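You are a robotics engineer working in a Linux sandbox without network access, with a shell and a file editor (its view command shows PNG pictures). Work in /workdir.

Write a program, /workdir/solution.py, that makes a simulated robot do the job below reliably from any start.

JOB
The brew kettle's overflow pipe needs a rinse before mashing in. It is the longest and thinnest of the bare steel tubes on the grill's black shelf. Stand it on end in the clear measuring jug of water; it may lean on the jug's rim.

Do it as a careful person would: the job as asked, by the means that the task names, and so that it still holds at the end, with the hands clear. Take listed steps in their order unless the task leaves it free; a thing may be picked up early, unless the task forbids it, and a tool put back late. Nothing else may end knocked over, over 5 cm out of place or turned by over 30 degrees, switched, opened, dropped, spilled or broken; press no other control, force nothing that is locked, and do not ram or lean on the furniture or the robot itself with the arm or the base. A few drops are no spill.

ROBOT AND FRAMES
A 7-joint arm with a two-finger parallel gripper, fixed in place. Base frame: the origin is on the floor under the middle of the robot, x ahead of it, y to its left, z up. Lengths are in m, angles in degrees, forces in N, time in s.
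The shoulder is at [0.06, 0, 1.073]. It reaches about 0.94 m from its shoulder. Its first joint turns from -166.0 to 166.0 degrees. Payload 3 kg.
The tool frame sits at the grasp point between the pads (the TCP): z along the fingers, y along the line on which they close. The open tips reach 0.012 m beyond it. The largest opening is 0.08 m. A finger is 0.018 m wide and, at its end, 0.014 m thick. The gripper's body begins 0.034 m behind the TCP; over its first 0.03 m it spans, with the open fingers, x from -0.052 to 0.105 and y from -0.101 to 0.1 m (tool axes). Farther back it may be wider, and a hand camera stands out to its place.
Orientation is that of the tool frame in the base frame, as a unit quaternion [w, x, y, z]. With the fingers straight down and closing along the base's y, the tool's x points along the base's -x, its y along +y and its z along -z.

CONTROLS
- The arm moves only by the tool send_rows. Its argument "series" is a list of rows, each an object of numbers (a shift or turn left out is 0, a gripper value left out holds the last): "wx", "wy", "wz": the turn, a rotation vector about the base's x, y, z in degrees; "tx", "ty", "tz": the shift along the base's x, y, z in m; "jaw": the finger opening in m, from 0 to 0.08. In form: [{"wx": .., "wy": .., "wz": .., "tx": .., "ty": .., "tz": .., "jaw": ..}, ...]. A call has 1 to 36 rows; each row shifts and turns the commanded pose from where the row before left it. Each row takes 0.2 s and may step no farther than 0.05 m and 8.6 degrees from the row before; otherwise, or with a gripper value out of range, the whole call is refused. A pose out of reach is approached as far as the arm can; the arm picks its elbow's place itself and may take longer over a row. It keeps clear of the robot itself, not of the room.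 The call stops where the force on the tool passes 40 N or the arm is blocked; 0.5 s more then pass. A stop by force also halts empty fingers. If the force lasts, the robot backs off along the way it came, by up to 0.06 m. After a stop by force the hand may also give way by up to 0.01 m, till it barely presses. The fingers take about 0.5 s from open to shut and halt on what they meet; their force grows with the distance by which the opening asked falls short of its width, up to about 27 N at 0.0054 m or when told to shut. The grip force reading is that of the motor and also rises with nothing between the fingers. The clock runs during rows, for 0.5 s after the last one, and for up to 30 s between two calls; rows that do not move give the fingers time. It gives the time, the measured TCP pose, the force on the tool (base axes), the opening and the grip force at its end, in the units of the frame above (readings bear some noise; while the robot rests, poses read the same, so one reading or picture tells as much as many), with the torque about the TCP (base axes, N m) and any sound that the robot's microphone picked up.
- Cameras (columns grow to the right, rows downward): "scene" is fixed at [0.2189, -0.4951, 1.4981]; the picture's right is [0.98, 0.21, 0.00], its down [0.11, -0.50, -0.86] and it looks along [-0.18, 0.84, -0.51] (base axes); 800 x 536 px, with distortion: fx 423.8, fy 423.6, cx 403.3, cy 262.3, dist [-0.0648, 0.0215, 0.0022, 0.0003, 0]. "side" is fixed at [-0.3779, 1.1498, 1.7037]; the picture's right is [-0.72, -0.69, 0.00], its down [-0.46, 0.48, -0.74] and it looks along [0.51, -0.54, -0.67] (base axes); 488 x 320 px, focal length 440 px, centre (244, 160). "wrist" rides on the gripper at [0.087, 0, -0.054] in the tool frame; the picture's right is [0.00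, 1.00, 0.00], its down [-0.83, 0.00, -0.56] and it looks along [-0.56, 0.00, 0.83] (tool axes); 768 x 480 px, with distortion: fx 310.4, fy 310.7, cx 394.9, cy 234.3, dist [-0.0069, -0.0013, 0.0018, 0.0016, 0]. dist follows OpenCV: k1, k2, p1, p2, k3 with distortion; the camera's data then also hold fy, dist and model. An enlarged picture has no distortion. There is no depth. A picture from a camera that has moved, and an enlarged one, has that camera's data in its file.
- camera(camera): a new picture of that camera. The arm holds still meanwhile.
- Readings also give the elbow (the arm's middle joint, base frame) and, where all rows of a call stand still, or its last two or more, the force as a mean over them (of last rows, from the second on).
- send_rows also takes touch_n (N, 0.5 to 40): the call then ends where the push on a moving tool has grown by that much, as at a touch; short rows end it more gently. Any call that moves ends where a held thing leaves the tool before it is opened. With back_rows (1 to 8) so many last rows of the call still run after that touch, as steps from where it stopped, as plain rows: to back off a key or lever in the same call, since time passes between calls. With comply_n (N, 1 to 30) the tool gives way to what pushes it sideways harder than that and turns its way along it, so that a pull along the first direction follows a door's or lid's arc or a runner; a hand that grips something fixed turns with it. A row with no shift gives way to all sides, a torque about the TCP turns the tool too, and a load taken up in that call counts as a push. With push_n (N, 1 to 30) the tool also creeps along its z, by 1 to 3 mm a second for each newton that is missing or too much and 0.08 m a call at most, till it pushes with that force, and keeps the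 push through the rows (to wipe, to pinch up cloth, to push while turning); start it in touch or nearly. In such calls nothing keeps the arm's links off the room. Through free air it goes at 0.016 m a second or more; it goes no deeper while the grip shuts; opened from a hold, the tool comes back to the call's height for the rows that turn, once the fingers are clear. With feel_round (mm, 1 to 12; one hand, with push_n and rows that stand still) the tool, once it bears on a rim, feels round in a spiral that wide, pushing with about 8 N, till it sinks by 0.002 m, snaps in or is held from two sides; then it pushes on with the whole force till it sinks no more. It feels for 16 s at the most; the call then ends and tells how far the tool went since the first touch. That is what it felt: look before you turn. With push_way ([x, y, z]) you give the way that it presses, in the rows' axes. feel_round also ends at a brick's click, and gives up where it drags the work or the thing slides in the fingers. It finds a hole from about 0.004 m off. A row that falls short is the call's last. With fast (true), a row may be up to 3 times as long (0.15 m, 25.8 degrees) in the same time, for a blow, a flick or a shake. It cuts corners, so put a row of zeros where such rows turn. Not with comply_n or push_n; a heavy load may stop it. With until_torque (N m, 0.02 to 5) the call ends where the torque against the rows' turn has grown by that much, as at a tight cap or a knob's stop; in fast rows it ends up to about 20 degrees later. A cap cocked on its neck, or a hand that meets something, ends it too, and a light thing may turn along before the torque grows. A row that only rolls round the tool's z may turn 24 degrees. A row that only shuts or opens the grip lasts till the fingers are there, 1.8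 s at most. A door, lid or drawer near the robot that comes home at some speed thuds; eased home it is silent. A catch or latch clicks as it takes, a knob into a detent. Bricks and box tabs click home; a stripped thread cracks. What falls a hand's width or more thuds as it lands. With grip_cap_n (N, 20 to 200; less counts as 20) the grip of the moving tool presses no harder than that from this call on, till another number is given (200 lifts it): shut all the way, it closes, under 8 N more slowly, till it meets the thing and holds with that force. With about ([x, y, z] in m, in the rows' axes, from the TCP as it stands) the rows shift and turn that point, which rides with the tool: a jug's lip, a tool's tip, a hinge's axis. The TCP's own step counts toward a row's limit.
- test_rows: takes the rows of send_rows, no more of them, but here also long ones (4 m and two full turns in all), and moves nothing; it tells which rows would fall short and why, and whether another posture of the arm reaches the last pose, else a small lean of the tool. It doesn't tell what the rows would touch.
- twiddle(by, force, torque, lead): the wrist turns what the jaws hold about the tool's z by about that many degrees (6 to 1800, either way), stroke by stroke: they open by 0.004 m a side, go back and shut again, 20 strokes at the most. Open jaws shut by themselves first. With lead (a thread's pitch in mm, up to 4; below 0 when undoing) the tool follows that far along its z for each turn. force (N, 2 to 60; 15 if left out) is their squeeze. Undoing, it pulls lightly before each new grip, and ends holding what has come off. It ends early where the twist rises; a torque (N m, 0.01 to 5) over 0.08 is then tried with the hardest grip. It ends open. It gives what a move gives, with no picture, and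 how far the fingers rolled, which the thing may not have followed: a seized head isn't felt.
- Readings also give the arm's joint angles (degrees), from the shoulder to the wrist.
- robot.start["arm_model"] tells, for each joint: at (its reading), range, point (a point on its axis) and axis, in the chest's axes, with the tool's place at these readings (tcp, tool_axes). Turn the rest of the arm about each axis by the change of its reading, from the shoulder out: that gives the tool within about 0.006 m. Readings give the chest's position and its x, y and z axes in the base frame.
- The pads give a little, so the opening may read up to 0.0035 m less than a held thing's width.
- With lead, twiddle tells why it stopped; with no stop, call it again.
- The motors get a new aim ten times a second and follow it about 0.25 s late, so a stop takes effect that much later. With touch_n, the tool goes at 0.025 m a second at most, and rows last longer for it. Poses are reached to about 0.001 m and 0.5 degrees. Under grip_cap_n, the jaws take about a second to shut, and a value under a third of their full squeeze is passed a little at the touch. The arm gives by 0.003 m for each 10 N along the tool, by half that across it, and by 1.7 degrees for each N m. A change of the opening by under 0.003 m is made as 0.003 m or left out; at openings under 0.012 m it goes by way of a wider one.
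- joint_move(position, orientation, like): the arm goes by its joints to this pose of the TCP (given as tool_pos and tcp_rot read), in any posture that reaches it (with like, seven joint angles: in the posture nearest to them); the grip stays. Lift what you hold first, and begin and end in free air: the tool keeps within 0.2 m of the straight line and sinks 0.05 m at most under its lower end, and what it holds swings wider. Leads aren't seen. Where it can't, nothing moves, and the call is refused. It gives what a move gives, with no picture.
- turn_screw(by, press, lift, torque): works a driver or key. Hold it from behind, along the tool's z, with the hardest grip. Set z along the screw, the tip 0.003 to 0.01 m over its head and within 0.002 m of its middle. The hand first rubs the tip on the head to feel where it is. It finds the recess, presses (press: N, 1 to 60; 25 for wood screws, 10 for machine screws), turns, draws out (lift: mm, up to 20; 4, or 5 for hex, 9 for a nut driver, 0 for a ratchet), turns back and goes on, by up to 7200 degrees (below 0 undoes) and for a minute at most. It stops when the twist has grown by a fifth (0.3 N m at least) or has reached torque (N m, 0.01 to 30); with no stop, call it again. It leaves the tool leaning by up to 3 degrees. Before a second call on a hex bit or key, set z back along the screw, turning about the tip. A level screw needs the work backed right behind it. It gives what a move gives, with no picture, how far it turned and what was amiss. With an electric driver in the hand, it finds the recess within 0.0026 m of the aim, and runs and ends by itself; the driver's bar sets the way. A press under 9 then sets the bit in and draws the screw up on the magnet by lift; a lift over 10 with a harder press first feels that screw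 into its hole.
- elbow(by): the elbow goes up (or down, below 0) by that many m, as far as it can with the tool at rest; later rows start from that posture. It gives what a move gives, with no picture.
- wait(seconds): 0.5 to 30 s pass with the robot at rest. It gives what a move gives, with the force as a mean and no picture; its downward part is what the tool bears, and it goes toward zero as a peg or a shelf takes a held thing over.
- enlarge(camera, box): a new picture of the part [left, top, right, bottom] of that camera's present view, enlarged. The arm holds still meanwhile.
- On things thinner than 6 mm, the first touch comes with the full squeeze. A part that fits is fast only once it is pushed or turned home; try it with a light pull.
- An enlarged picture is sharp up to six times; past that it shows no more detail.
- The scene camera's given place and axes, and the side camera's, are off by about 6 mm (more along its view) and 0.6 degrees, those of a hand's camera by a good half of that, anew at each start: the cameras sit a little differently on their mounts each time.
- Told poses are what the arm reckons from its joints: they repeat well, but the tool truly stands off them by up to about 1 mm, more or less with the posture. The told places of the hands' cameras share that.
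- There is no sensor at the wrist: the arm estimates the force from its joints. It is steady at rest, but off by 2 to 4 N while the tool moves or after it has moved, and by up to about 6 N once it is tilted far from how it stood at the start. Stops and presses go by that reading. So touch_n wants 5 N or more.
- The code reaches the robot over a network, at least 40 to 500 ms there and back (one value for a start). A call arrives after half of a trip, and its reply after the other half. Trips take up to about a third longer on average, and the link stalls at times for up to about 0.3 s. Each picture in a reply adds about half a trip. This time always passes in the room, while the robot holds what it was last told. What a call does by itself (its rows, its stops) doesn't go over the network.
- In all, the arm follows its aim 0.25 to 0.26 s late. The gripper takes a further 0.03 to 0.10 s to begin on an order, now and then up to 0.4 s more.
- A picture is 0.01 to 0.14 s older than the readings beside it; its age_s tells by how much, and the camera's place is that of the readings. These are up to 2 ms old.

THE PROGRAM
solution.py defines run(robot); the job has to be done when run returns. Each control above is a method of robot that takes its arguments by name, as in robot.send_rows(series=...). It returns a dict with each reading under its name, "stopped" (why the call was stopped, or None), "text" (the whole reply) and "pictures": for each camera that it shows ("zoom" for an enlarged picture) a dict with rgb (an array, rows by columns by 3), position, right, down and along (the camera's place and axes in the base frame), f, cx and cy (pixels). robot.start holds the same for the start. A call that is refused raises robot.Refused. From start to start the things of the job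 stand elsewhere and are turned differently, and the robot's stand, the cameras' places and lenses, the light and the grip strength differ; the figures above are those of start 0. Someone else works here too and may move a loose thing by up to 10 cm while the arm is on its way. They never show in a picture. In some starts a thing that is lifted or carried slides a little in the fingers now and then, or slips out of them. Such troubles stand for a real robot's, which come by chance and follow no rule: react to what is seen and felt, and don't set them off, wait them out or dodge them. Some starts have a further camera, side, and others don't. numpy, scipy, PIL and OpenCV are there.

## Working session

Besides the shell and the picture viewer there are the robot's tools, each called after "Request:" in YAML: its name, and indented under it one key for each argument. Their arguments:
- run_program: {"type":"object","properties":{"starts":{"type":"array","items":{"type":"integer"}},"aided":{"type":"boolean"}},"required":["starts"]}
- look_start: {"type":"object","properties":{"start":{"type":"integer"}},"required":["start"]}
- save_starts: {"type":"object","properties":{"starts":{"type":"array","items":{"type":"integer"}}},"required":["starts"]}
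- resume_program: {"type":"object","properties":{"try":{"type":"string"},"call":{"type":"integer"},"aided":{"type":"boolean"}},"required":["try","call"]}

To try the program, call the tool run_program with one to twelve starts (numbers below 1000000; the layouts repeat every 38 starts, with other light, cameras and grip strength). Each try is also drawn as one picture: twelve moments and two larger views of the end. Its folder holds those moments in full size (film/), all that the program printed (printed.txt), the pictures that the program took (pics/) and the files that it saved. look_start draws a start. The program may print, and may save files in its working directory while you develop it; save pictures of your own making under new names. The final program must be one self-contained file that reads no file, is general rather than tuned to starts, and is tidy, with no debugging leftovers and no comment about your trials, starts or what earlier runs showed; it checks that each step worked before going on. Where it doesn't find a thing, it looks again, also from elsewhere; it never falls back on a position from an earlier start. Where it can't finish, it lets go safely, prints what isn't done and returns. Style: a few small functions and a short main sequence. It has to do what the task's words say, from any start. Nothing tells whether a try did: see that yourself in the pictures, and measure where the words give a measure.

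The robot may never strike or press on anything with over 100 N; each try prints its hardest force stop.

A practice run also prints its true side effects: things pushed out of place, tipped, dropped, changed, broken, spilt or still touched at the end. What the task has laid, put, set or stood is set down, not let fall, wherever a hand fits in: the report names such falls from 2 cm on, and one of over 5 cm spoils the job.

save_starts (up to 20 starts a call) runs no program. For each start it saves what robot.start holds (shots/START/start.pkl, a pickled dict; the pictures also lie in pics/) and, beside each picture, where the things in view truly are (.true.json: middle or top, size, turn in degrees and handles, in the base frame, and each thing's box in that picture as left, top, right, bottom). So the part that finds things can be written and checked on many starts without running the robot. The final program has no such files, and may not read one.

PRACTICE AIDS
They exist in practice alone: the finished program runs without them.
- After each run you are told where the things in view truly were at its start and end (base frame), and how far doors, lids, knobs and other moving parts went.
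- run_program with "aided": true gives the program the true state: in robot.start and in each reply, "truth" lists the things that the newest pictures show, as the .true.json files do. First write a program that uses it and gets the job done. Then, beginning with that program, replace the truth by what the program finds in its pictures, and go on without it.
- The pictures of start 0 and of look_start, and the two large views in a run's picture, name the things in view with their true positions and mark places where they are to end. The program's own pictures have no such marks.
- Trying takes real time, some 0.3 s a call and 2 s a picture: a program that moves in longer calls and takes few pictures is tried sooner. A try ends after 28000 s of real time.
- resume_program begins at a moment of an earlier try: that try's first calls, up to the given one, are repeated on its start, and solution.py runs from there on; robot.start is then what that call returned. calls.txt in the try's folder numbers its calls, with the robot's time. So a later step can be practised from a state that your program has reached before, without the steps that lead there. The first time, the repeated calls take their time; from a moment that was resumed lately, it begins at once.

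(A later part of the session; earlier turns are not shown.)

Request:
run_program:
  starts: [380000,380001,380002,380003,380004,380005,380006,380007,380008,380009,380010,380011]

```text
start 380000: the program ran to its end; ended at 85 s after 37 calls; force stops 0; side effects: none; picture: runs/031_start380000/film.png
truly, at the start (base frame, m): overflow pipe middle [0.154, 0.588, 0.696], turned 74.0 degrees; measuring jug middle [0.27, 0.738, 0.762], turned -7.0 degrees; spray bottle trigger middle [0.343, 0.331, 0.915], turned to -0.0 degrees (shut 0.0, open 20.0); spray bottle middle [0.338, 0.295, 0.825], turned -98.0 degrees; mash plate middle [0.169, 0.444, 0.696], turned -90.0 degrees; bagged spring middle [0.158, 0.498, 0.701], turned -173.0 degrees
truly, at the end (base frame, m): overflow pipe middle [0.255, 0.703, 0.8], turned -50.0 degrees; measuring jug middle [0.27, 0.738, 0.762], turned -7.0 degrees; paper wad middle [0.261, 0.852, 0.715], turned -70.0 degrees; overflow inlet middle [0.133, 0.615, 0.703], turned -108.0 degrees; pipe collar middle [0.094, 0.662, 0.699], turned -112.0 degrees; pipe nut middle [0.082, 0.702, 0.694], turned -90.0 degrees; brew sheet middle [0.139, 0.951, 0.69], its own corners [[-0.007, 1.049, 0.683], [0.008, 0.834, 0.684], [0.286, 0.853, 0.69], [0.27, 1.068, 0.69]], 100% lying open; bagged spring middle [0.158, 0.498, 0.701], turned -173.0 degrees; tablet middle [0.106, 0.995, 0.695], turned -92.0 degrees; spray bottle trigger middle [0.343, 0.331, 0.915], turned to -0.0 degrees (shut 0.0, open 20.0); mash plate middle [0.169, 0.444, 0.696], turned -90.0 degrees
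truly, parts that move: spray bottle trigger turns from 0 (shut) to 20 (open) degrees: -0 at the start, -0 to -0 on the way, -0 at the end; tablet button slides from 0 (shut) to 1 (open) mm: -0 at the start, -0 to -0 on the way, -0 at the end; rear lid clip turns from 0 (shut) to 148 (open) degrees: -0 at the start, -0 to -0 on the way, -0 at the end; right lid clip turns from 0 (shut) to 148 (open) degrees: -0 at the start, -0 to -0 on the way, -0 at the end
Done: the pipe stands in the jug.

start 380001: the program ran to its end; ended at 91 s after 38 calls; force stops 0; side effects: none; picture: runs/031_start380001/film.png
truly, at the start (base frame, m): overflow pipe middle [0.104, 0.638, 0.696], turned 74.0 degrees; measuring jug middle [0.233, 0.788, 0.762], turned 0.0 degrees; spray bottle trigger middle [0.293, 0.381, 0.915], turned to -0.0 degrees (shut 0.0, open 20.0); spray bottle middle [0.288, 0.345, 0.825], turned -98.0 degrees
truly, at the end (base frame, m): overflow pipe middle [0.213, 0.752, 0.799], turned -58.0 degrees; measuring jug middle [0.233, 0.788, 0.762], turned 0.0 degrees; paper wad middle [0.211, 0.902, 0.715], turned -70.0 degrees; overflow inlet middle [0.083, 0.665, 0.703], turned -108.0 degrees; pipe collar middle [0.043, 0.712, 0.699], turned -112.0 degrees; pipe nut middle [0.032, 0.752, 0.694], turned -90.0 degrees; brew sheet middle [0.089, 1.001, 0.69], its own corners [[-0.057, 1.099, 0.683], [-0.042, 0.884, 0.684], [0.236, 0.903, 0.69], [0.22, 1.118, 0.69]], 100% lying open; bagged spring middle [0.108, 0.548, 0.701], turned -173.0 degrees; spray bottle trigger middle [0.293, 0.381, 0.915], turned to -0.0 degrees (shut 0.0, open 20.0); tablet middle [0.056, 1.045, 0.695], turned -92.0 degrees
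truly, parts that move: spray bottle trigger turns from 0 (shut) to 20 (open) degrees: -0 at the start, -0 to -0 on the way, -0 at the end; tablet button slides from 0 (shut) to 1 (open) mm: -0 at the start, -0 to -0 on the way, -0 at the end; rear lid clip turns from 0 (shut) to 148 (open) degrees: -0 at the start, -0 to -0 on the way, -0 at the end; right lid clip turns from 0 (shut) to 148 (open) degrees: -0 at the start, -0 to -0 on the way, -0 at the end
Done: the pipe stands in the jug.

start 380002: the program ran to its end; ended at 98 s after 45 calls; force stops 0; side effects: none; picture: runs/031_start380002/film.png
truly, at the start (base frame, m): overflow pipe middle [0.154, 0.588, 0.696], turned 74.0 degrees; measuring jug middle [0.284, 0.736, 0.762], turned 3.0 degrees
truly, at the end (base frame, m): overflow pipe middle [0.265, 0.699, 0.799], turned -55.0 degrees; measuring jug middle [0.284, 0.736, 0.762], turned 3.0 degrees; paper wad middle [0.261, 0.852, 0.715], turned -70.0 degrees; overflow inlet middle [0.133, 0.615, 0.703], turned -108.0 degrees; pipe collar middle [0.093, 0.662, 0.699], turned -112.0 degrees; pipe nut middle [0.082, 0.702, 0.694], turned -90.0 degrees; brew sheet middle [0.139, 0.951, 0.69], its own corners [[-0.007, 1.049, 0.683], [0.008, 0.834, 0.684], [0.286, 0.853, 0.69], [0.27, 1.068, 0.69]], 100% lying open; bagged spring middle [0.158, 0.498, 0.701], turned -173.0 degrees; tablet middle [0.106, 0.995, 0.695], turned -92.0 degrees; mash plate middle [0.169, 0.444, 0.696], turned -90.0 degrees
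truly, parts that move: spray bottle trigger turns from 0 (shut) to 20 (open) degrees: -0 at the start, -0 to -0 on the way, -0 at the end; tablet button slides from 0 (shut) to 1 (open) mm: -0 at the start, -0 to -0 on the way, -0 at the end; rear lid clip turns from 0 (shut) to 148 (open) degrees: -0 at the start, -0 to -0 on the way, -0 at the end; right lid clip turns from 0 (shut) to 148 (open) degrees: -0 at the start, -0 to -0 on the way, -0 at the end
Done: the pipe stands in the jug.

start 380003: the program ran to its end; ended at 93 s after 38 calls; force stops 0; side effects: none; picture: runs/031_start380003/film.png
truly, at the start (base frame, m): overflow pipe middle [0.154, 0.638, 0.696], turned 74.0 degrees; measuring jug middle [0.292, 0.785, 0.762], turned -4.0 degrees; grain bowl middle [-0.421, 0.551, 0.79], turned -75.0 degrees
truly, at the end (base frame, m): overflow pipe middle [0.276, 0.749, 0.799], turned -59.0 degrees; measuring jug middle [0.292, 0.785, 0.762], turned -3.0 degrees; paper wad middle [0.261, 0.902, 0.715], turned -70.0 degrees; overflow inlet middle [0.133, 0.665, 0.703], turned -108.0 degrees; pipe collar middle [0.093, 0.712, 0.699], turned -112.0 degrees; pipe nut middle [0.082, 0.752, 0.694], turned -90.0 degrees; bagged spring middle [0.158, 0.548, 0.701], turned -173.0 degrees; brew sheet middle [0.139, 1.001, 0.69], its own corners [[-0.007, 1.099, 0.683], [0.008, 0.884, 0.684], [0.286, 0.903, 0.69], [0.27, 1.118, 0.69]], 100% lying open; spray bottle trigger middle [0.343, 0.381, 0.915], turned to -0.0 degrees (shut 0.0, open 20.0); tablet middle [0.106, 1.045, 0.695], turned -92.0 degrees; mash plate middle [0.169, 0.494, 0.696], turned -90.0 degrees
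truly, parts that move: spray bottle trigger turns from 0 (shut) to 20 (open) degrees: -0 at the start, -0 to -0 on the way, -0 at the end; tablet button slides from 0 (shut) to 1 (open) mm: -0 at the start, -0 to -0 on the way, -0 at the end; rear lid clip turns from 0 (shut) to 148 (open) degrees: -0 at the start, -0 to -0 on the way, -0 at the end; right lid clip turns from 0 (shut) to 148 (open) degrees: -0 at the start, -0 to -0 on the way, -0 at the end
Done: the pipe stands in the jug.

start 380004: the program ran to its end; ended at 86 s after 37 calls; force stops 0; side effects: none; picture: runs/031_start380004/film.png
truly, at the start (base frame, m): overflow pipe middle [0.154, 0.588, 0.696], turned 74.0 degrees; measuring jug middle [0.297, 0.735, 0.762], turned 175.0 degrees; grain bowl middle [-0.421, 0.501, 0.79], turned -75.0 degrees
truly, at the end (base frame, m): overflow pipe middle [0.305, 0.696, 0.8], turned -73.0 degrees; measuring jug middle [0.297, 0.735, 0.762], turned 175.0 degrees; paper wad middle [0.261, 0.852, 0.715], turned -70.0 degrees; overflow inlet middle [0.133, 0.615, 0.703], turned -108.0 degrees; pipe collar middle [0.094, 0.662, 0.699], turned -112.0 degrees; pipe nut middle [0.082, 0.702, 0.694], turned -90.0 degrees; bagged spring middle [0.158, 0.498, 0.701], turned -173.0 degrees; brew sheet middle [0.139, 0.951, 0.69], its own corners [[-0.007, 1.049, 0.683], [0.008, 0.834, 0.684], [0.286, 0.853, 0.69], [0.27, 1.068, 0.69]], 100% lying open; spray bottle trigger middle [0.343, 0.331, 0.915], turned to -0.0 degrees (shut 0.0, open 20.0)
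truly, parts that move: spray bottle trigger turns from 0 (shut) to 20 (open) degrees: -0 at the start, -0 to -0 on the way, -0 at the end; tablet button slides from 0 (shut) to 1 (open) mm: -0 at the start, -0 to -0 on the way, -0 at the end; rear lid clip turns from 0 (shut) to 148 (open) degrees: -0 at the start, -0 to -0 on the way, -0 at the end; right lid clip turns from 0 (shut) to 148 (open) degrees: -0 at the start, -0 to -0 on the way, -0 at the end
Done: the pipe stands in the jug.

start 380005: the program ran to its end; ended at 104 s after 45 calls; force stops 0; side effects: none; picture: runs/031_start380005/film.png
truly, at the start (base frame, m): overflow pipe middle [0.104, 0.638, 0.696], turned 74.0 degrees; measuring jug middle [0.211, 0.791, 0.762], turned -176.0 degrees
truly, at the end (base frame, m): overflow pipe middle [0.224, 0.754, 0.8], turned -78.0 degrees; measuring jug middle [0.211, 0.791, 0.762], turned -176.0 degrees; paper wad middle [0.211, 0.902, 0.715], turned -70.0 degrees; overflow inlet middle [0.083, 0.665, 0.703], turned -108.0 degrees; pipe collar middle [0.043, 0.712, 0.699], turned -112.0 degrees; pipe nut middle [0.032, 0.752, 0.694], turned -90.0 degrees; brew sheet middle [0.089, 1.001, 0.69], its own corners [[-0.057, 1.099, 0.683], [-0.042, 0.884, 0.684], [0.236, 0.903, 0.69], [0.22, 1.118, 0.69]], 100% lying open; bagged spring middle [0.108, 0.548, 0.701], turned -173.0 degrees; spray bottle trigger middle [0.293, 0.381, 0.915], turned to -0.0 degrees (shut 0.0, open 20.0); tablet middle [0.056, 1.045, 0.695], turned -92.0 degrees
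truly, parts that move: capper bell slides from 0 (shut) to 32 (open) mm: 0 at the start, 0 to 0 on the way, 0 at the end; spray bottle trigger turns from 0 (shut) to 20 (open) degrees: -0 at the start, -0 to -0 on the way, -0 at the end; tablet button slides from 0 (shut) to 1 (open) mm: -0 at the start, -0 to -0 on the way, -0 at the end; rear lid clip turns from 0 (shut) to 148 (open) degrees: -0 at the start, -0 to -0 on the way, -0 at the end; right lid clip turns from 0 (shut) to 148 (open) degrees: -0 at the start, -0 to -0 on the way, -0 at the end
Done: the pipe stands in the jug.

start 380006: the program ran to its end; ended at 87 s after 37 calls; force stops 0; side effects: none; picture: runs/031_start380006/film.png
truly, at the start (base frame, m): overflow pipe middle [0.154, 0.588, 0.696], turned 74.0 degrees; measuring jug middle [0.275, 0.726, 0.762], turned 5.0 degrees
truly, at the end (base frame, m): overflow pipe middle [0.258, 0.689, 0.799], turned -67.0 degrees; measuring jug middle [0.275, 0.726, 0.762], turned 5.0 degrees; paper wad middle [0.261, 0.852, 0.715], turned -70.0 degrees; overflow inlet middle [0.133, 0.615, 0.703], turned -108.0 degrees; pipe collar middle [0.094, 0.662, 0.699], turned -112.0 degrees; pipe nut middle [0.082, 0.702, 0.694], turned -90.0 degrees; bagged spring middle [0.158, 0.498, 0.701], turned -173.0 degrees; brew sheet middle [0.139, 0.951, 0.69], its own corners [[-0.007, 1.049, 0.683], [0.008, 0.834, 0.684], [0.286, 0.853, 0.69], [0.27, 1.068, 0.69]], 100% lying open; spray bottle trigger middle [0.343, 0.331, 0.915], turned to -0.0 degrees (shut 0.0, open 20.0); mash plate middle [0.169, 0.444, 0.696], turned -90.0 degrees; tablet middle [0.106, 0.995, 0.695], turned -92.0 degrees
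truly, parts that move: spray bottle trigger turns from 0 (shut) to 20 (open) degrees: -0 at the start, -0 to -0 on the way, -0 at the end; tablet button slides from 0 (shut) to 1 (open) mm: -0 at the start, -0 to -0 on the way, -0 at the end; rear lid clip turns from 0 (shut) to 148 (open) degrees: -0 at the start, -0 to -0 on the way, -0 at the end; right lid clip turns from 0 (shut) to 148 (open) degrees: -0 at the start, -0 to -0 on the way, -0 at the end
Done: the pipe stands in the jug.

start 380007: the program ran to its end; ended at 96 s after 37 calls; force stops 0; side effects: none; picture: runs/031_start380007/film.png
truly, at the start (base frame, m): overflow pipe middle [0.154, 0.588, 0.696], turned 74.0 degrees; measuring jug middle [0.281, 0.721, 0.762], turned 1.0 degrees; spray bottle trigger middle [0.343, 0.331, 0.915], turned to -0.0 degrees (shut 0.0, open 20.0); bagged spring middle [0.158, 0.498, 0.701], turned -173.0 degrees; overflow inlet middle [0.133, 0.615, 0.703], turned -108.0 degrees; mash plate middle [0.169, 0.444, 0.696], turned -90.0 degrees
truly, at the end (base frame, m): overflow pipe middle [0.264, 0.685, 0.799], turned -71.0 degrees; measuring jug middle [0.281, 0.721, 0.762], turned 1.0 degrees; paper wad middle [0.261, 0.852, 0.715], turned -70.0 degrees; overflow inlet middle [0.133, 0.615, 0.703], turned -108.0 degrees; pipe collar middle [0.094, 0.662, 0.699], turned -112.0 degrees; pipe nut middle [0.082, 0.702, 0.694], turned -90.0 degrees; bagged spring middle [0.158, 0.498, 0.701], turned -173.0 degrees; brew sheet middle [0.139, 0.951, 0.69], its own corners [[-0.007, 1.049, 0.683], [0.008, 0.834, 0.684], [0.286, 0.853, 0.69], [0.27, 1.068, 0.69]], 100% lying open; spray bottle trigger middle [0.343, 0.331,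 0.915], turned to -0.0 degrees (shut 0.0, open 20.0); mash plate middle [0.169, 0.444, 0.696], turned -90.0 degrees; tablet middle [0.106, 0.995, 0.695], turned -92.0 degrees
truly, parts that move: spray bottle trigger turns from 0 (shut) to 20 (open) degrees: -0 at the start, -0 to -0 on the way, -0 at the end; tablet button slides from 0 (shut) to 1 (open) mm: -0 at the start, -0 to -0 on the way, -0 at the end; rear lid clip turns from 0 (shut) to 148 (open) degrees: -0 at the start, -0 to -0 on the way, -0 at the end; right lid clip turns from 0 (shut) to 148 (open) degrees: -0 at the start, -0 to -0 on the way, -0 at the end
Done: the pipe stands in the jug.

start 380008: the program ran to its end; ended at 92 s after 37 calls; force stops 0; side effects: none; picture: runs/031_start380008/film.png
truly, at the start (base frame, m): overflow pipe middle [0.154, 0.638, 0.696], turned 74.0 degrees; measuring jug middle [0.249, 0.773, 0.762], turned -3.0 degrees; spray bottle trigger middle [0.343, 0.381, 0.915], turned to -0.0 degrees (shut 0.0, open 20.0); spray bottle middle [0.338, 0.345, 0.825], turned -98.0 degrees
truly, at the end (base frame, m): overflow pipe middle [0.234, 0.736, 0.8], turned -65.0 degrees; measuring jug middle [0.249, 0.773, 0.762], turned -3.0 degrees; overflow inlet middle [0.133, 0.665, 0.703], turned -107.0 degrees; pipe collar middle [0.094, 0.712, 0.699], turned -112.0 degrees; pipe nut middle [0.082, 0.752, 0.694], turned -90.0 degrees; paper wad middle [0.261, 0.902, 0.715], turned -70.0 degrees; bagged spring middle [0.158, 0.548, 0.701], turned -173.0 degrees; brew sheet middle [0.139, 1.001, 0.69], its own corners [[-0.007, 1.099, 0.683], [0.008, 0.884, 0.684], [0.286, 0.903, 0.69], [0.27, 1.118, 0.69]], 100% lying open;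 spray bottle trigger middle [0.343, 0.381, 0.915], turned to -0.0 degrees (shut 0.0, open 20.0); mash plate middle [0.169, 0.494, 0.696], turned -90.0 degrees; tablet middle [0.106, 1.045, 0.695], turned -92.0 degrees
truly, parts that move: spray bottle trigger turns from 0 (shut) to 20 (open) degrees: -0 at the start, -0 to -0 on the way, -0 at the end; tablet button slides from 0 (shut) to 1 (open) mm: -0 at the start, -0 to -0 on the way, -0 at the end; rear lid clip turns from 0 (shut) to 148 (open) degrees: -0 at the start, -0 to -0 on the way, -0 at the end; right lid clip turns from 0 (shut) to 148 (open) degrees: -0 at the start, -0 to -0 on the way, -0 at the end
Done: the pipe stands in the jug.

start 380009: the program ran to its end; ended at 86 s after 37 calls; force stops 0; side effects: none; picture: runs/031_start380009/film.png
truly, at the start (base frame, m): overflow pipe middle [0.154, 0.588, 0.696], turned 74.0 degrees; measuring jug middle [0.294, 0.714, 0.762], turned -176.0 degrees
truly, at the end (base frame, m): overflow pipe middle [0.309, 0.677, 0.8], turned -54.0 degrees; measuring jug middle [0.294, 0.714, 0.762], turned -176.0 degrees; paper wad middle [0.261, 0.852, 0.715], turned -70.0 degrees; overflow inlet middle [0.133, 0.615, 0.703], turned -107.0 degrees; pipe collar middle [0.094, 0.662, 0.699], turned -112.0 degrees; pipe nut middle [0.082, 0.702, 0.694], turned -90.0 degrees; bagged spring middle [0.158, 0.498, 0.701], turned -173.0 degrees; spray bottle trigger middle [0.343, 0.331, 0.915], turned to -0.0 degrees (shut 0.0, open 20.0); brew sheet middle [0.139, 0.951, 0.69], its own corners [[-0.007, 1.049, 0.683], [0.008, 0.834, 0.684], [0.286, 0.853, 0.69], [0.27, 1.068, 0.69]], 100% lying open; mash plate middle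 [0.169, 0.444, 0.696], turned -90.0 degrees
truly, parts that move: spray bottle trigger turns from 0 (shut) to 20 (open) degrees: -0 at the start, -0 to -0 on the way, -0 at the end; tablet button slides from 0 (shut) to 1 (open) mm: -0 at the start, -0 to -0 on the way, -0 at the end; rear lid clip turns from 0 (shut) to 148 (open) degrees: -0 at the start, -0 to -0 on the way, -0 at the end; right lid clip turns from 0 (shut) to 148 (open) degrees: -0 at the start, -0 to -0 on the way, -0 at the end
Done: the pipe stands in the jug.

start 380010: the program ran to its end; ended at 100 s after 45 calls; force stops 0; side effects: none; picture: runs/031_start380010/film.png
truly, at the start (base frame, m): overflow pipe middle [0.104, 0.588, 0.696], turned 74.0 degrees; measuring jug middle [0.195, 0.73, 0.762], turned 0.0 degrees
truly, at the end (base frame, m): overflow pipe middle [0.173, 0.693, 0.8], turned -71.0 degrees; measuring jug middle [0.195, 0.73, 0.762], turned 0.0 degrees; pipe collar middle [0.043, 0.662, 0.699], turned -112.0 degrees; overflow inlet middle [0.083, 0.615, 0.703], turned -108.0 degrees; pipe nut middle [0.032, 0.702, 0.694], turned -90.0 degrees; paper wad middle [0.211, 0.852, 0.715], turned -70.0 degrees; bagged spring middle [0.108, 0.498, 0.701], turned -173.0 degrees; brew sheet middle [0.089, 0.951, 0.69], its own corners [[-0.057, 1.049, 0.683], [-0.042, 0.834, 0.684], [0.236, 0.853, 0.69], [0.22, 1.068, 0.69]], 100% lying open; tablet middle [0.056, 0.995, 0.695], turned -92.0 degrees; mash plate middle [0.119, 0.444, 0.696], turned -90.0 degrees; spray bottle trigger middle [0.293, 0.331, 0.915], turned to -0.0 degrees (shut 0.0, open 20.0)
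truly, parts that move: spray bottle trigger turns from 0 (shut) to 20 (open) degrees: -0 at the start, -0 to -0 on the way, -0 at the end; tablet button slides from 0 (shut) to 1 (open) mm: -0 at the start, -0 to -0 on the way, -0 at the end; rear lid clip turns from 0 (shut) to 148 (open) degrees: -0 at the start, -0 to -0 on the way, -0 at the end; right lid clip turns from 0 (shut) to 148 (open) degrees: -0 at the start, -0 to -0 on the way, -0 at the end
Done: the pipe stands in the jug.

start 380011: the program ran to its end; ended at 89 s after 37 calls; force stops 0; side effects: none; picture: runs/031_start380011/film.png
truly, at the start (base frame, m): overflow pipe middle [0.154, 0.638, 0.696], turned 74.0 degrees; measuring jug middle [0.245, 0.78, 0.762], turned 0.0 degrees; spray bottle trigger middle [0.343, 0.381, 0.915], turned to -0.0 degrees (shut 0.0, open 20.0); spray bottle middle [0.338, 0.345, 0.825], turned -98.0 degrees; mash plate middle [0.169, 0.494, 0.696], turned -90.0 degrees; bagged spring middle [0.158, 0.548, 0.701], turned -173.0 degrees
truly, at the end (base frame, m): overflow pipe middle [0.222, 0.745, 0.799], turned -48.0 degrees; measuring jug middle [0.245, 0.78, 0.762], turned 0.0 degrees; pipe collar middle [0.094, 0.712, 0.699], turned -112.0 degrees; overflow inlet middle [0.133, 0.665, 0.703], turned -107.0 degrees; pipe nut middle [0.082, 0.752, 0.694], turned -90.0 degrees; paper wad middle [0.261, 0.902, 0.715], turned -70.0 degrees; bagged spring middle [0.158, 0.548, 0.701], turned -173.0 degrees; brew sheet middle [0.139, 1.001, 0.69], its own corners [[-0.007, 1.099, 0.683], [0.008, 0.884, 0.684], [0.286, 0.903, 0.69], [0.27, 1.118, 0.69]], 100% lying open; tablet middle [0.106, 1.045, 0.695], turned -92.0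 degrees; mash plate middle [0.169, 0.494, 0.696], turned -90.0 degrees; spray bottle trigger middle [0.343, 0.381, 0.915], turned to -0.0 degrees (shut 0.0, open 20.0)
truly, parts that move: spray bottle trigger turns from 0 (shut) to 20 (open) degrees: -0 at the start, -0 to -0 on the way, -0 at the end; tablet button slides from 0 (shut) to 1 (open) mm: -0 at the start, -0 to -0 on the way, -0 at the end; rear lid clip turns from 0 (shut) to 148 (open) degrees: -0 at the start, -0 to -0 on the way, -0 at the end; right lid clip turns from 0 (shut) to 148 (open) degrees: -0 at the start, -0 to -0 on the way, -0 at the end
Done: the pipe stands in the jug.
```

View /workdir/runs/031_start380005/film.png

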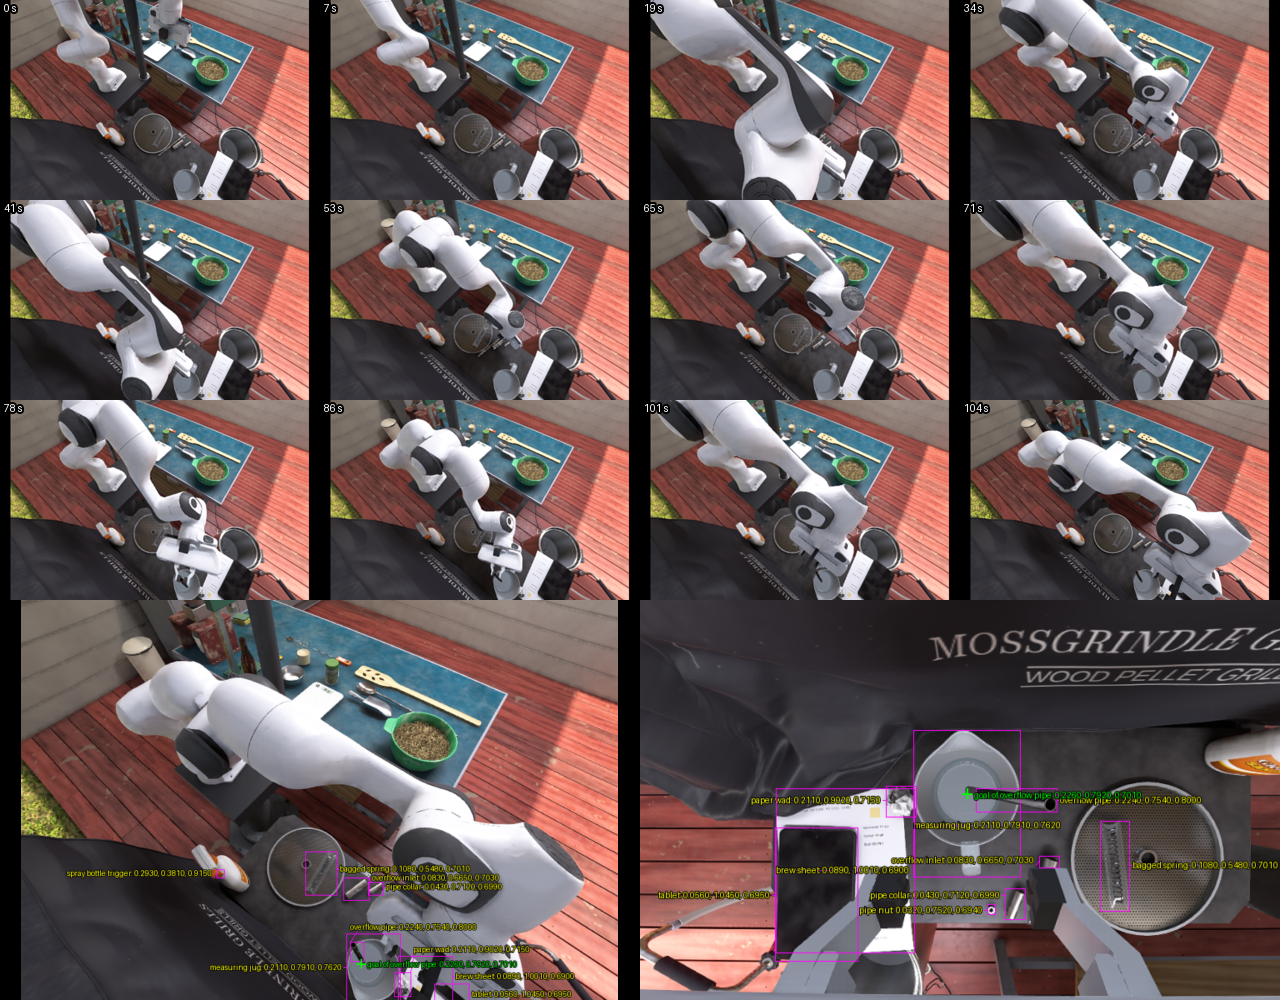

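Request:
run_program:
  starts: [760012,760016,760018,760020,760022,760024,760026,760028,760030,760032,760034,760036]

```text
start 760012: the program ran to its end; ended at 111 s after 44 calls; force stops 0; side effects: none; picture: runs/032_start760012/film.png
truly, at the start (base frame, m): overflow pipe middle [0.154, 0.588, 0.696], turned 74.0 degrees; measuring jug middle [0.245, 0.73, 0.762], turned 0.0 degrees; grain bowl middle [-0.421, 0.501, 0.79], turned -75.0 degrees
truly, at the end (base frame, m): overflow pipe middle [0.228, 0.692, 0.8], turned -50.0 degrees; measuring jug middle [0.245, 0.73, 0.762], turned 0.0 degrees; overflow inlet middle [0.133, 0.615, 0.703], turned -108.0 degrees; pipe collar middle [0.093, 0.662, 0.699], turned -112.0 degrees; pipe nut middle [0.082, 0.702, 0.694], turned -90.0 degrees; paper wad middle [0.261, 0.852, 0.715], turned -70.0 degrees; bagged spring middle [0.158, 0.498, 0.701], turned -173.0 degrees; brew sheet middle [0.139, 0.951, 0.69], its own corners [[-0.007, 1.049, 0.683], [0.008, 0.834, 0.684], [0.286, 0.853, 0.69], [0.27, 1.068, 0.69]], 100% lying open; tablet middle [0.106, 0.995, 0.695], turned -92.0 degrees; mash plate middle [0.169, 0.444, 0.696], turned -90.0 degrees; spray bottle trigger middle [0.343, 0.331, 0.915], turned to -0.0 degrees (shut 0.0, open 20.0)
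truly, parts that move: spray bottle trigger turns from 0 (shut) to 20 (open) degrees: -0 at the start, -0 to -0 on the way, -0 at the end; tablet button slides from 0 (shut) to 1 (open) mm: -0 at the start, -0 to -0 on the way, -0 at the end; rear lid clip turns from 0 (shut) to 148 (open) degrees: -0 at the start, -0 to -0 on the way, -0 at the end; right lid clip turns from 0 (shut) to 148 (open) degrees: -0 at the start, -0 to -0 on the way, -0 at the end
Done: the pipe stands in the jug.

start 760016: the program ran to its end; ended at 85 s after 38 calls; force stops 0; side effects: none; picture: runs/032_start760016/film.png
truly, at the start (base frame, m): overflow pipe middle [0.104, 0.588, 0.696], turned 74.0 degrees; measuring jug middle [0.195, 0.73, 0.762], turned 0.0 degrees; spray bottle trigger middle [0.293, 0.331, 0.915], turned to -0.0 degrees (shut 0.0, open 20.0); spray bottle middle [0.288, 0.295, 0.825], turned -98.0 degrees
truly, at the end (base frame, m): overflow pipe middle [0.178, 0.693, 0.8], turned -66.0 degrees; measuring jug middle [0.195, 0.73, 0.762], turned 0.0 degrees; overflow inlet middle [0.083, 0.615, 0.703], turned -108.0 degrees; pipe collar middle [0.043, 0.662, 0.699], turned -112.0 degrees; pipe nut middle [0.032, 0.702, 0.694], turned -90.0 degrees; paper wad middle [0.211, 0.852, 0.715], turned -70.0 degrees; bagged spring middle [0.108, 0.498, 0.701], turned -173.0 degrees; brew sheet middle [0.089, 0.951, 0.69], its own corners [[-0.057, 1.049, 0.683], [-0.042, 0.834, 0.684], [0.236, 0.853, 0.69], [0.22, 1.068, 0.69]], 100% lying open; tablet middle [0.056, 0.995, 0.695], turned -92.0 degrees; mash plate middle [0.119, 0.444, 0.696], turned -90.0 degrees; spray bottle trigger middle [0.293, 0.331, 0.915], turned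 to -0.0 degrees (shut 0.0, open 20.0)
truly, parts that move: spray bottle trigger turns from 0 (shut) to 20 (open) degrees: -0 at the start, -0 to -0 on the way, -0 at the end; tablet button slides from 0 (shut) to 1 (open) mm: -0 at the start, -0 to -0 on the way, -0 at the end; rear lid clip turns from 0 (shut) to 148 (open) degrees: -0 at the start, -0 to -0 on the way, -0 at the end; right lid clip turns from 0 (shut) to 148 (open) degrees: -0 at the start, -0 to -0 on the way, -0 at the end
Done: the pipe stands in the jug.

start 760018: the program ran to its end; ended at 86 s after 37 calls; force stops 0; side effects: none; picture: runs/032_start760018/film.png
truly, at the start (base frame, m): overflow pipe middle [0.154, 0.588, 0.696], turned 74.0 degrees; measuring jug middle [0.245, 0.73, 0.762], turned 0.0 degrees; spray bottle trigger middle [0.343, 0.331, 0.915], turned to -0.0 degrees (shut 0.0, open 20.0); spray bottle middle [0.338, 0.295, 0.825], turned -98.0 degrees
truly, at the end (base frame, m): overflow pipe middle [0.229, 0.694, 0.799], turned -49.0 degrees; measuring jug middle [0.245, 0.73, 0.762], turned 0.0 degrees; pipe collar middle [0.094, 0.662, 0.699], turned -112.0 degrees; overflow inlet middle [0.133, 0.615, 0.703], turned -108.0 degrees; pipe nut middle [0.082, 0.702, 0.694], turned -90.0 degrees; paper wad middle [0.261, 0.852, 0.715], turned -70.0 degrees; bagged spring middle [0.158, 0.498, 0.701], turned -173.0 degrees; brew sheet middle [0.139, 0.951, 0.69], its own corners [[-0.007, 1.049, 0.683], [0.008, 0.834, 0.684], [0.286, 0.853, 0.69], [0.27, 1.068, 0.69]], 100% lying open; tablet middle [0.106, 0.995, 0.695], turned -92.0 degrees; mash plate middle [0.169, 0.444, 0.696], turned -90.0 degrees; spray bottle trigger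 middle [0.343, 0.331, 0.915], turned to -0.0 degrees (shut 0.0, open 20.0)
truly, parts that move: spray bottle trigger turns from 0 (shut) to 20 (open) degrees: -0 at the start, -0 to -0 on the way, -0 at the end; tablet button slides from 0 (shut) to 1 (open) mm: -0 at the start, -0 to -0 on the way, -0 at the end; rear lid clip turns from 0 (shut) to 148 (open) degrees: -0 at the start, -0 to -0 on the way, -0 at the end; right lid clip turns from 0 (shut) to 148 (open) degrees: -0 at the start, -0 to -0 on the way, -0 at the end
Done: the pipe stands in the jug.

start 760020: the program ran to its end; ended at 103 s after 37 calls; force stops 0; side effects: none; picture: runs/032_start760020/film.png
truly, at the start (base frame, m): overflow pipe middle [0.154, 0.638, 0.696], turned 74.0 degrees; measuring jug middle [0.245, 0.78, 0.762], turned 0.0 degrees; spray bottle trigger middle [0.343, 0.381, 0.915], turned to -0.0 degrees (shut 0.0, open 20.0); spray bottle middle [0.338, 0.345, 0.825], turned -98.0 degrees; mash plate middle [0.169, 0.494, 0.696], turned -90.0 degrees; bagged spring middle [0.158, 0.548, 0.701], turned -173.0 degrees; overflow inlet middle [0.133, 0.665, 0.703], turned -108.0 degrees
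truly, at the end (base frame, m): overflow pipe middle [0.226, 0.745, 0.799], turned -59.0 degrees; measuring jug middle [0.245, 0.78, 0.762], turned 0.0 degrees; pipe collar middle [0.094, 0.712, 0.699], turned -112.0 degrees; overflow inlet middle [0.133, 0.665, 0.703], turned -108.0 degrees; pipe nut middle [0.082, 0.752, 0.694], turned -90.0 degrees; paper wad middle [0.261, 0.902, 0.715], turned -70.0 degrees; bagged spring middle [0.158, 0.548, 0.701], turned -173.0 degrees; brew sheet middle [0.139, 1.001, 0.69], its own corners [[-0.007, 1.099, 0.683], [0.008, 0.884, 0.684], [0.286, 0.903, 0.69], [0.27, 1.118, 0.69]], 100% lying open; tablet middle [0.106, 1.045, 0.695], turned -92.0 degrees; mash plate middle [0.169, 0.494, 0.696], turned -90.0 degrees; spray bottle trigger middle [0.343, 0.381, 0.915], turned to -0.0 degrees (shut 0.0, open 20.0)
truly, parts that move: spray bottle trigger turns from 0 (shut) to 20 (open) degrees: -0 at the start, -0 to -0 on the way, -0 at the end; tablet button slides from 0 (shut) to 1 (open) mm: -0 at the start, -0 to -0 on the way, -0 at the end; rear lid clip turns from 0 (shut) to 148 (open) degrees: -0 at the start, -0 to -0 on the way, -0 at the end; right lid clip turns from 0 (shut) to 148 (open) degrees: -0 at the start, -0 to -0 on the way, -0 at the end
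Done: the pipe stands in the jug.

start 760022: the program ran to its end; ended at 100 s after 38 calls; force stops 0; side effects: none; picture: runs/032_start760022/film.png
truly, at the start (base frame, m): overflow pipe middle [0.104, 0.588, 0.696], turned 74.0 degrees; measuring jug middle [0.195, 0.73, 0.762], turned 0.0 degrees; spray bottle trigger middle [0.293, 0.331, 0.915], turned to -0.0 degrees (shut 0.0, open 20.0); spray bottle middle [0.288, 0.295, 0.825], turned -98.0 degrees
truly, at the end (base frame, m): overflow pipe middle [0.181, 0.691, 0.8], turned -55.0 degrees; measuring jug middle [0.195, 0.73, 0.762], turned 0.0 degrees; overflow inlet middle [0.083, 0.615, 0.703], turned -108.0 degrees; pipe collar middle [0.044, 0.662, 0.699], turned -112.0 degrees; pipe nut middle [0.032, 0.702, 0.694], turned -90.0 degrees; paper wad middle [0.211, 0.852, 0.715], turned -70.0 degrees; bagged spring middle [0.108, 0.498, 0.701], turned -173.0 degrees; brew sheet middle [0.089, 0.951, 0.69], its own corners [[-0.057, 1.049, 0.683], [-0.042, 0.834, 0.684], [0.236, 0.853, 0.69], [0.22, 1.068, 0.69]], 100% lying open; tablet middle [0.056, 0.995, 0.695], turned -92.0 degrees; mash plate middle [0.119, 0.444, 0.696], turned -90.0 degrees; spray bottle trigger middle [0.293, 0.331, 0.915], turned to -0.0 degrees (shut 0.0, open 20.0)
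truly, parts that move: spray bottle trigger turns from 0 (shut) to 20 (open) degrees: -0 at the start, -0 to -0 on the way, -0 at the end; tablet button slides from 0 (shut) to 1 (open) mm: -0 at the start, -0 to -0 on the way, -0 at the end; rear lid clip turns from 0 (shut) to 148 (open) degrees: -0 at the start, -0 to -0 on the way, -0 at the end; right lid clip turns from 0 (shut) to 148 (open) degrees: -0 at the start, -0 to -0 on the way, -0 at the end
Done: the pipe stands in the jug.

start 760024: the program ran to its end; ended at 85 s after 38 calls; force stops 0; side effects: none; picture: runs/032_start760024/film.png
truly, at the start (base frame, m): overflow pipe middle [0.154, 0.588, 0.696], turned 74.0 degrees; measuring jug middle [0.245, 0.73, 0.762], turned 0.0 degrees; spray bottle trigger middle [0.343, 0.331, 0.915], turned to -0.0 degrees (shut 0.0, open 20.0); spray bottle middle [0.338, 0.295, 0.825], turned -98.0 degrees; bagged spring middle [0.158, 0.498, 0.701], turned -173.0 degrees; mash plate middle [0.169, 0.444, 0.696], turned -90.0 degrees; overflow inlet middle [0.133, 0.615, 0.703], turned -108.0 degrees
truly, at the end (base frame, m): overflow pipe middle [0.221, 0.692, 0.801], turned -71.0 degrees; measuring jug middle [0.245, 0.73, 0.762], turned 0.0 degrees; pipe collar middle [0.093, 0.662, 0.699], turned -112.0 degrees; overflow inlet middle [0.133, 0.615, 0.703], turned -108.0 degrees; pipe nut middle [0.082, 0.702, 0.694], turned -90.0 degrees; paper wad middle [0.261, 0.852, 0.715], turned -70.0 degrees; bagged spring middle [0.158, 0.498, 0.701], turned -173.0 degrees; brew sheet middle [0.139, 0.951, 0.69], its own corners [[-0.007, 1.049, 0.683], [0.008, 0.834, 0.684], [0.286, 0.853, 0.69], [0.27, 1.068, 0.69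]], 100% lying open; tablet middle [0.106, 0.995, 0.695], turned -92.0 degrees; mash plate middle [0.169, 0.444, 0.696], turned -90.0 degrees; spray bottle trigger middle [0.343, 0.331, 0.915], turned to -0.0 degrees (shut 0.0, open 20.0)
truly, parts that move: spray bottle trigger turns from 0 (shut) to 20 (open) degrees: -0 at the start, -0 to -0 on the way, -0 at the end; tablet button slides from 0 (shut) to 1 (open) mm: -0 at the start, -0 to -0 on the way, -0 at the end; rear lid clip turns from 0 (shut) to 148 (open) degrees: -0 at the start, -0 to -0 on the way, -0 at the end; right lid clip turns from 0 (shut) to 148 (open) degrees: -0 at the start, -0 to -0 on the way, -0 at the end
Done: the pipe stands in the jug.

start 760026: the program ran to its end; ended at 85 s after 37 calls; force stops 0; side effects: none; picture: runs/032_start760026/film.png
truly, at the start (base frame, m): overflow pipe middle [0.154, 0.588, 0.696], turned 74.0 degrees; measuring jug middle [0.245, 0.73, 0.762], turned 0.0 degrees; spray bottle trigger middle [0.343, 0.331, 0.915], turned to -0.0 degrees (shut 0.0, open 20.0); spray bottle middle [0.338, 0.295, 0.825], turned -98.0 degrees
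truly, at the end (base frame, m): overflow pipe middle [0.222, 0.693, 0.8], turned -56.0 degrees; measuring jug middle [0.245, 0.73, 0.762], turned 0.0 degrees; pipe collar middle [0.094, 0.662, 0.699], turned -112.0 degrees; overflow inlet middle [0.133, 0.615, 0.703], turned -108.0 degrees; pipe nut middle [0.082, 0.702, 0.694], turned -90.0 degrees; paper wad middle [0.261, 0.852, 0.715], turned -70.0 degrees; bagged spring middle [0.158, 0.498, 0.701], turned -173.0 degrees; brew sheet middle [0.139, 0.951, 0.69], its own corners [[-0.007, 1.049, 0.683], [0.008, 0.834, 0.684], [0.286, 0.853, 0.69], [0.27, 1.068, 0.69]], 100% lying open; tablet middle [0.106, 0.995, 0.695], turned -92.0 degrees; mash plate middle [0.169, 0.444, 0.696], turned -90.0 degrees; spray bottle trigger middle [0.343, 0.331, 0.915], turned to -0.0 degrees (shut 0.0, open 20.0)
truly, parts that move: spray bottle trigger turns from 0 (shut) to 20 (open) degrees: -0 at the start, -0 to -0 on the way, -0 at the end; tablet button slides from 0 (shut) to 1 (open) mm: -0 at the start, -0 to -0 on the way, -0 at the end; rear lid clip turns from 0 (shut) to 148 (open) degrees: -0 at the start, -0 to -0 on the way, -0 at the end; right lid clip turns from 0 (shut) to 148 (open) degrees: -0 at the start, -0 to -0 on the way, -0 at the end
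Done: the pipe stands in the jug.

start 760028: the program ran to its end; ended at 83 s after 38 calls; force stops 0; side effects: none; picture: runs/032_start760028/film.png
truly, at the start (base frame, m): overflow pipe middle [0.154, 0.588, 0.696], turned 74.0 degrees; measuring jug middle [0.245, 0.73, 0.762], turned 0.0 degrees; spray bottle trigger middle [0.343, 0.331, 0.915], turned to -0.0 degrees (shut 0.0, open 20.0); bagged spring middle [0.158, 0.498, 0.701], turned -173.0 degrees; overflow inlet middle [0.133, 0.615, 0.703], turned -108.0 degrees; mash plate middle [0.169, 0.444, 0.696], turned -90.0 degrees; pipe collar middle [0.094, 0.662, 0.699], turned -112.0 degrees
truly, at the end (base frame, m): overflow pipe middle [0.225, 0.693, 0.8], turned -54.0 degrees; measuring jug middle [0.245, 0.73, 0.762], turned 0.0 degrees; pipe collar middle [0.094, 0.662, 0.699], turned -112.0 degrees; overflow inlet middle [0.133, 0.615, 0.703], turned -108.0 degrees; pipe nut middle [0.082, 0.702, 0.694], turned -90.0 degrees; paper wad middle [0.261, 0.852, 0.715], turned -70.0 degrees; bagged spring middle [0.158, 0.498, 0.701], turned -173.0 degrees; brew sheet middle [0.139, 0.951, 0.69], its own corners [[-0.007, 1.049, 0.683], [0.008, 0.834, 0.684], [0.286, 0.853, 0.69], [0.27, 1.068, 0.69]], 100% lying open; tablet middle [0.106, 0.995, 0.695], turned -92.0 degrees; mash plate middle [0.169, 0.444, 0.696], turned -90.0 degrees; spray bottle trigger middle [0.343, 0.331, 0.915], turned to -0.0 degrees (shut 0.0, open 20.0)
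truly, parts that move: spray bottle trigger turns from 0 (shut) to 20 (open) degrees: -0 at the start, -0 to -0 on the way, -0 at the end; tablet button slides from 0 (shut) to 1 (open) mm: -0 at the start, -0 to -0 on the way, -0 at the end; rear lid clip turns from 0 (shut) to 148 (open) degrees: -0 at the start, -0 to -0 on the way, -0 at the end; right lid clip turns from 0 (shut) to 148 (open) degrees: -0 at the start, -0 to -0 on the way, -0 at the end
Done: the pipe stands in the jug.

start 760030: the program ran to its end; ended at 108 s after 44 calls; force stops 0; side effects: none; picture: runs/032_start760030/film.png
truly, at the start (base frame, m): overflow pipe middle [0.154, 0.588, 0.696], turned 74.0 degrees; measuring jug middle [0.245, 0.73, 0.762], turned 0.0 degrees; grain bowl middle [-0.421, 0.501, 0.79], turned -75.0 degrees
truly, at the end (base frame, m): overflow pipe middle [0.231, 0.692, 0.8], turned -69.0 degrees; measuring jug middle [0.245, 0.73, 0.762], turned 0.0 degrees; overflow inlet middle [0.133, 0.615, 0.703], turned -108.0 degrees; pipe collar middle [0.094, 0.662, 0.699], turned -112.0 degrees; pipe nut middle [0.082, 0.702, 0.694], turned -90.0 degrees; paper wad middle [0.261, 0.852, 0.715], turned -70.0 degrees; bagged spring middle [0.158, 0.498, 0.701], turned -173.0 degrees; brew sheet middle [0.139, 0.951, 0.69], its own corners [[-0.007, 1.049, 0.683], [0.008, 0.834, 0.684], [0.286, 0.853, 0.69], [0.27, 1.068, 0.69]], 100% lying open; tablet middle [0.106, 0.995, 0.695], turned -92.0 degrees; mash plate middle [0.169, 0.444, 0.696], turned -90.0 degrees; spray bottle trigger middle [0.343, 0.331, 0.915], turned to -0.0 degrees (shut 0.0, open 20.0)
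truly, parts that move: spray bottle trigger turns from 0 (shut) to 20 (open) degrees: -0 at the start, -0 to -0 on the way, -0 at the end; tablet button slides from 0 (shut) to 1 (open) mm: -0 at the start, -0 to -0 on the way, -0 at the end; rear lid clip turns from 0 (shut) to 148 (open) degrees: -0 at the start, -0 to -0 on the way, -0 at the end; right lid clip turns from 0 (shut) to 148 (open) degrees: -0 at the start, -0 to -0 on the way, -0 at the end
Done: the pipe stands in the jug.

start 760032: the program ran to its end; ended at 92 s after 37 calls; force stops 0; side effects: none; picture: runs/032_start760032/film.png
truly, at the start (base frame, m): overflow pipe middle [0.154, 0.588, 0.696], turned 74.0 degrees; measuring jug middle [0.245, 0.73, 0.762], turned 0.0 degrees; spray bottle trigger middle [0.343, 0.331, 0.915], turned to -0.0 degrees (shut 0.0, open 20.0); spray bottle middle [0.338, 0.295, 0.825], turned -98.0 degrees
truly, at the end (base frame, m): overflow pipe middle [0.226, 0.694, 0.799], turned -71.0 degrees; measuring jug middle [0.245, 0.73, 0.762], turned 0.0 degrees; pipe collar middle [0.094, 0.662, 0.699], turned -112.0 degrees; overflow inlet middle [0.133, 0.615, 0.703], turned -108.0 degrees; pipe nut middle [0.082, 0.702, 0.694], turned -90.0 degrees; paper wad middle [0.261, 0.852, 0.715], turned -70.0 degrees; bagged spring middle [0.158, 0.498, 0.701], turned -173.0 degrees; brew sheet middle [0.139, 0.951, 0.69], its own corners [[-0.007, 1.049, 0.683], [0.008, 0.834, 0.684], [0.286, 0.853, 0.69], [0.27, 1.068, 0.69]], 100% lying open; tablet middle [0.106, 0.995, 0.695], turned -92.0 degrees; mash plate middle [0.169, 0.444, 0.696], turned -90.0 degrees; spray bottle trigger middle [0.343, 0.331, 0.915], turned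 to -0.0 degrees (shut 0.0, open 20.0)
truly, parts that move: spray bottle trigger turns from 0 (shut) to 20 (open) degrees: -0 at the start, -0 to -0 on the way, -0 at the end; tablet button slides from 0 (shut) to 1 (open) mm: -0 at the start, -0 to -0 on the way, -0 at the end; rear lid clip turns from 0 (shut) to 148 (open) degrees: -0 at the start, -0 to -0 on the way, -0 at the end; right lid clip turns from 0 (shut) to 148 (open) degrees: -0 at the start, -0 to -0 on the way, -0 at the end
Done: the pipe stands in the jug.

start 760034: the program ran to its end; ended at 85 s after 38 calls; force stops 0; side effects: none; picture: runs/032_start760034/film.png
truly, at the start (base frame, m): overflow pipe middle [0.154, 0.588, 0.696], turned 74.0 degrees; measuring jug middle [0.245, 0.73, 0.762], turned 0.0 degrees; spray bottle trigger middle [0.343, 0.331, 0.915], turned to -0.0 degrees (shut 0.0, open 20.0)
truly, at the end (base frame, m): overflow pipe middle [0.226, 0.694, 0.799], turned -58.0 degrees; measuring jug middle [0.245, 0.73, 0.762], turned 0.0 degrees; pipe collar middle [0.094, 0.662, 0.699], turned -112.0 degrees; overflow inlet middle [0.133, 0.615, 0.703], turned -108.0 degrees; pipe nut middle [0.082, 0.702, 0.694], turned -90.0 degrees; paper wad middle [0.261, 0.852, 0.715], turned -70.0 degrees; bagged spring middle [0.158, 0.498, 0.701], turned -173.0 degrees; brew sheet middle [0.139, 0.951, 0.69], its own corners [[-0.007, 1.049, 0.683], [0.008, 0.834, 0.684], [0.286, 0.853, 0.69], [0.27, 1.068, 0.69]], 100% lying open; tablet middle [0.106, 0.995, 0.695], turned -92.0 degrees; mash plate middle [0.169, 0.444, 0.696], turned -90.0 degrees; spray bottle trigger middle [0.343, 0.331, 0.915], turned to -0.0 degrees (shut 0.0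, open 20.0)
truly, parts that move: spray bottle trigger turns from 0 (shut) to 20 (open) degrees: -0 at the start, -0 to -0 on the way, -0 at the end; tablet button slides from 0 (shut) to 1 (open) mm: -0 at the start, -0 to -0 on the way, -0 at the end; rear lid clip turns from 0 (shut) to 148 (open) degrees: -0 at the start, -0 to -0 on the way, -0 at the end; right lid clip turns from 0 (shut) to 148 (open) degrees: -0 at the start, -0 to -0 on the way, -0 at the end
Done: the pipe stands in the jug.

start 760036: the program ran to its end; ended at 85 s after 37 calls; force stops 0; side effects: none; picture: runs/032_start760036/film.png
truly, at the start (base frame, m): overflow pipe middle [0.154, 0.588, 0.696], turned 74.0 degrees; measuring jug middle [0.245, 0.73, 0.762], turned 0.0 degrees; grain bowl middle [-0.421, 0.501, 0.79], turned -75.0 degrees
truly, at the end (base frame, m): overflow pipe middle [0.227, 0.692, 0.8], turned -53.0 degrees; measuring jug middle [0.245, 0.73, 0.762], turned 0.0 degrees; overflow inlet middle [0.133, 0.615, 0.703], turned -107.0 degrees; pipe collar middle [0.093, 0.662, 0.699], turned -112.0 degrees; pipe nut middle [0.082, 0.702, 0.694], turned -90.0 degrees; paper wad middle [0.261, 0.852, 0.715], turned -70.0 degrees; bagged spring middle [0.158, 0.498, 0.701], turned -173.0 degrees; brew sheet middle [0.139, 0.951, 0.69], its own corners [[-0.007, 1.049, 0.683], [0.008, 0.834, 0.684], [0.286, 0.853, 0.69], [0.27, 1.068, 0.69]], 100% lying open; tablet middle [0.106, 0.995, 0.695], turned -92.0 degrees; mash plate middle [0.169, 0.444, 0.696], turned -90.0 degrees; spray bottle trigger middle [0.343, 0.331, 0.915], turned to -0.0 degrees (shut 0.0, open 20.0)
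truly, parts that move: spray bottle trigger turns from 0 (shut) to 20 (open) degrees: -0 at the start, -0 to -0 on the way, -0 at the end; tablet button slides from 0 (shut) to 1 (open) mm: -0 at the start, -0 to -0 on the way, -0 at the end; rear lid clip turns from 0 (shut) to 148 (open) degrees: -0 at the start, -0 to -0 on the way, -0 at the end; right lid clip turns from 0 (shut) to 148 (open) degrees: -0 at the start, -0 to -0 on the way, -0 at the end
Done: the pipe stands in the jug.
```

```bash
cd /workdir && md5sum solution.py runs/031_start380000/solution.py runs/032_start760036/solution.py
```

```text
a53cbb69a3c283ca37d8438509532fd7  solution.py
a53cbb69a3c283ca37d8438509532fd7  runs/031_start380000/solution.py
a53cbb69a3c283ca37d8438509532fd7  runs/032_start760036/solution.py
```

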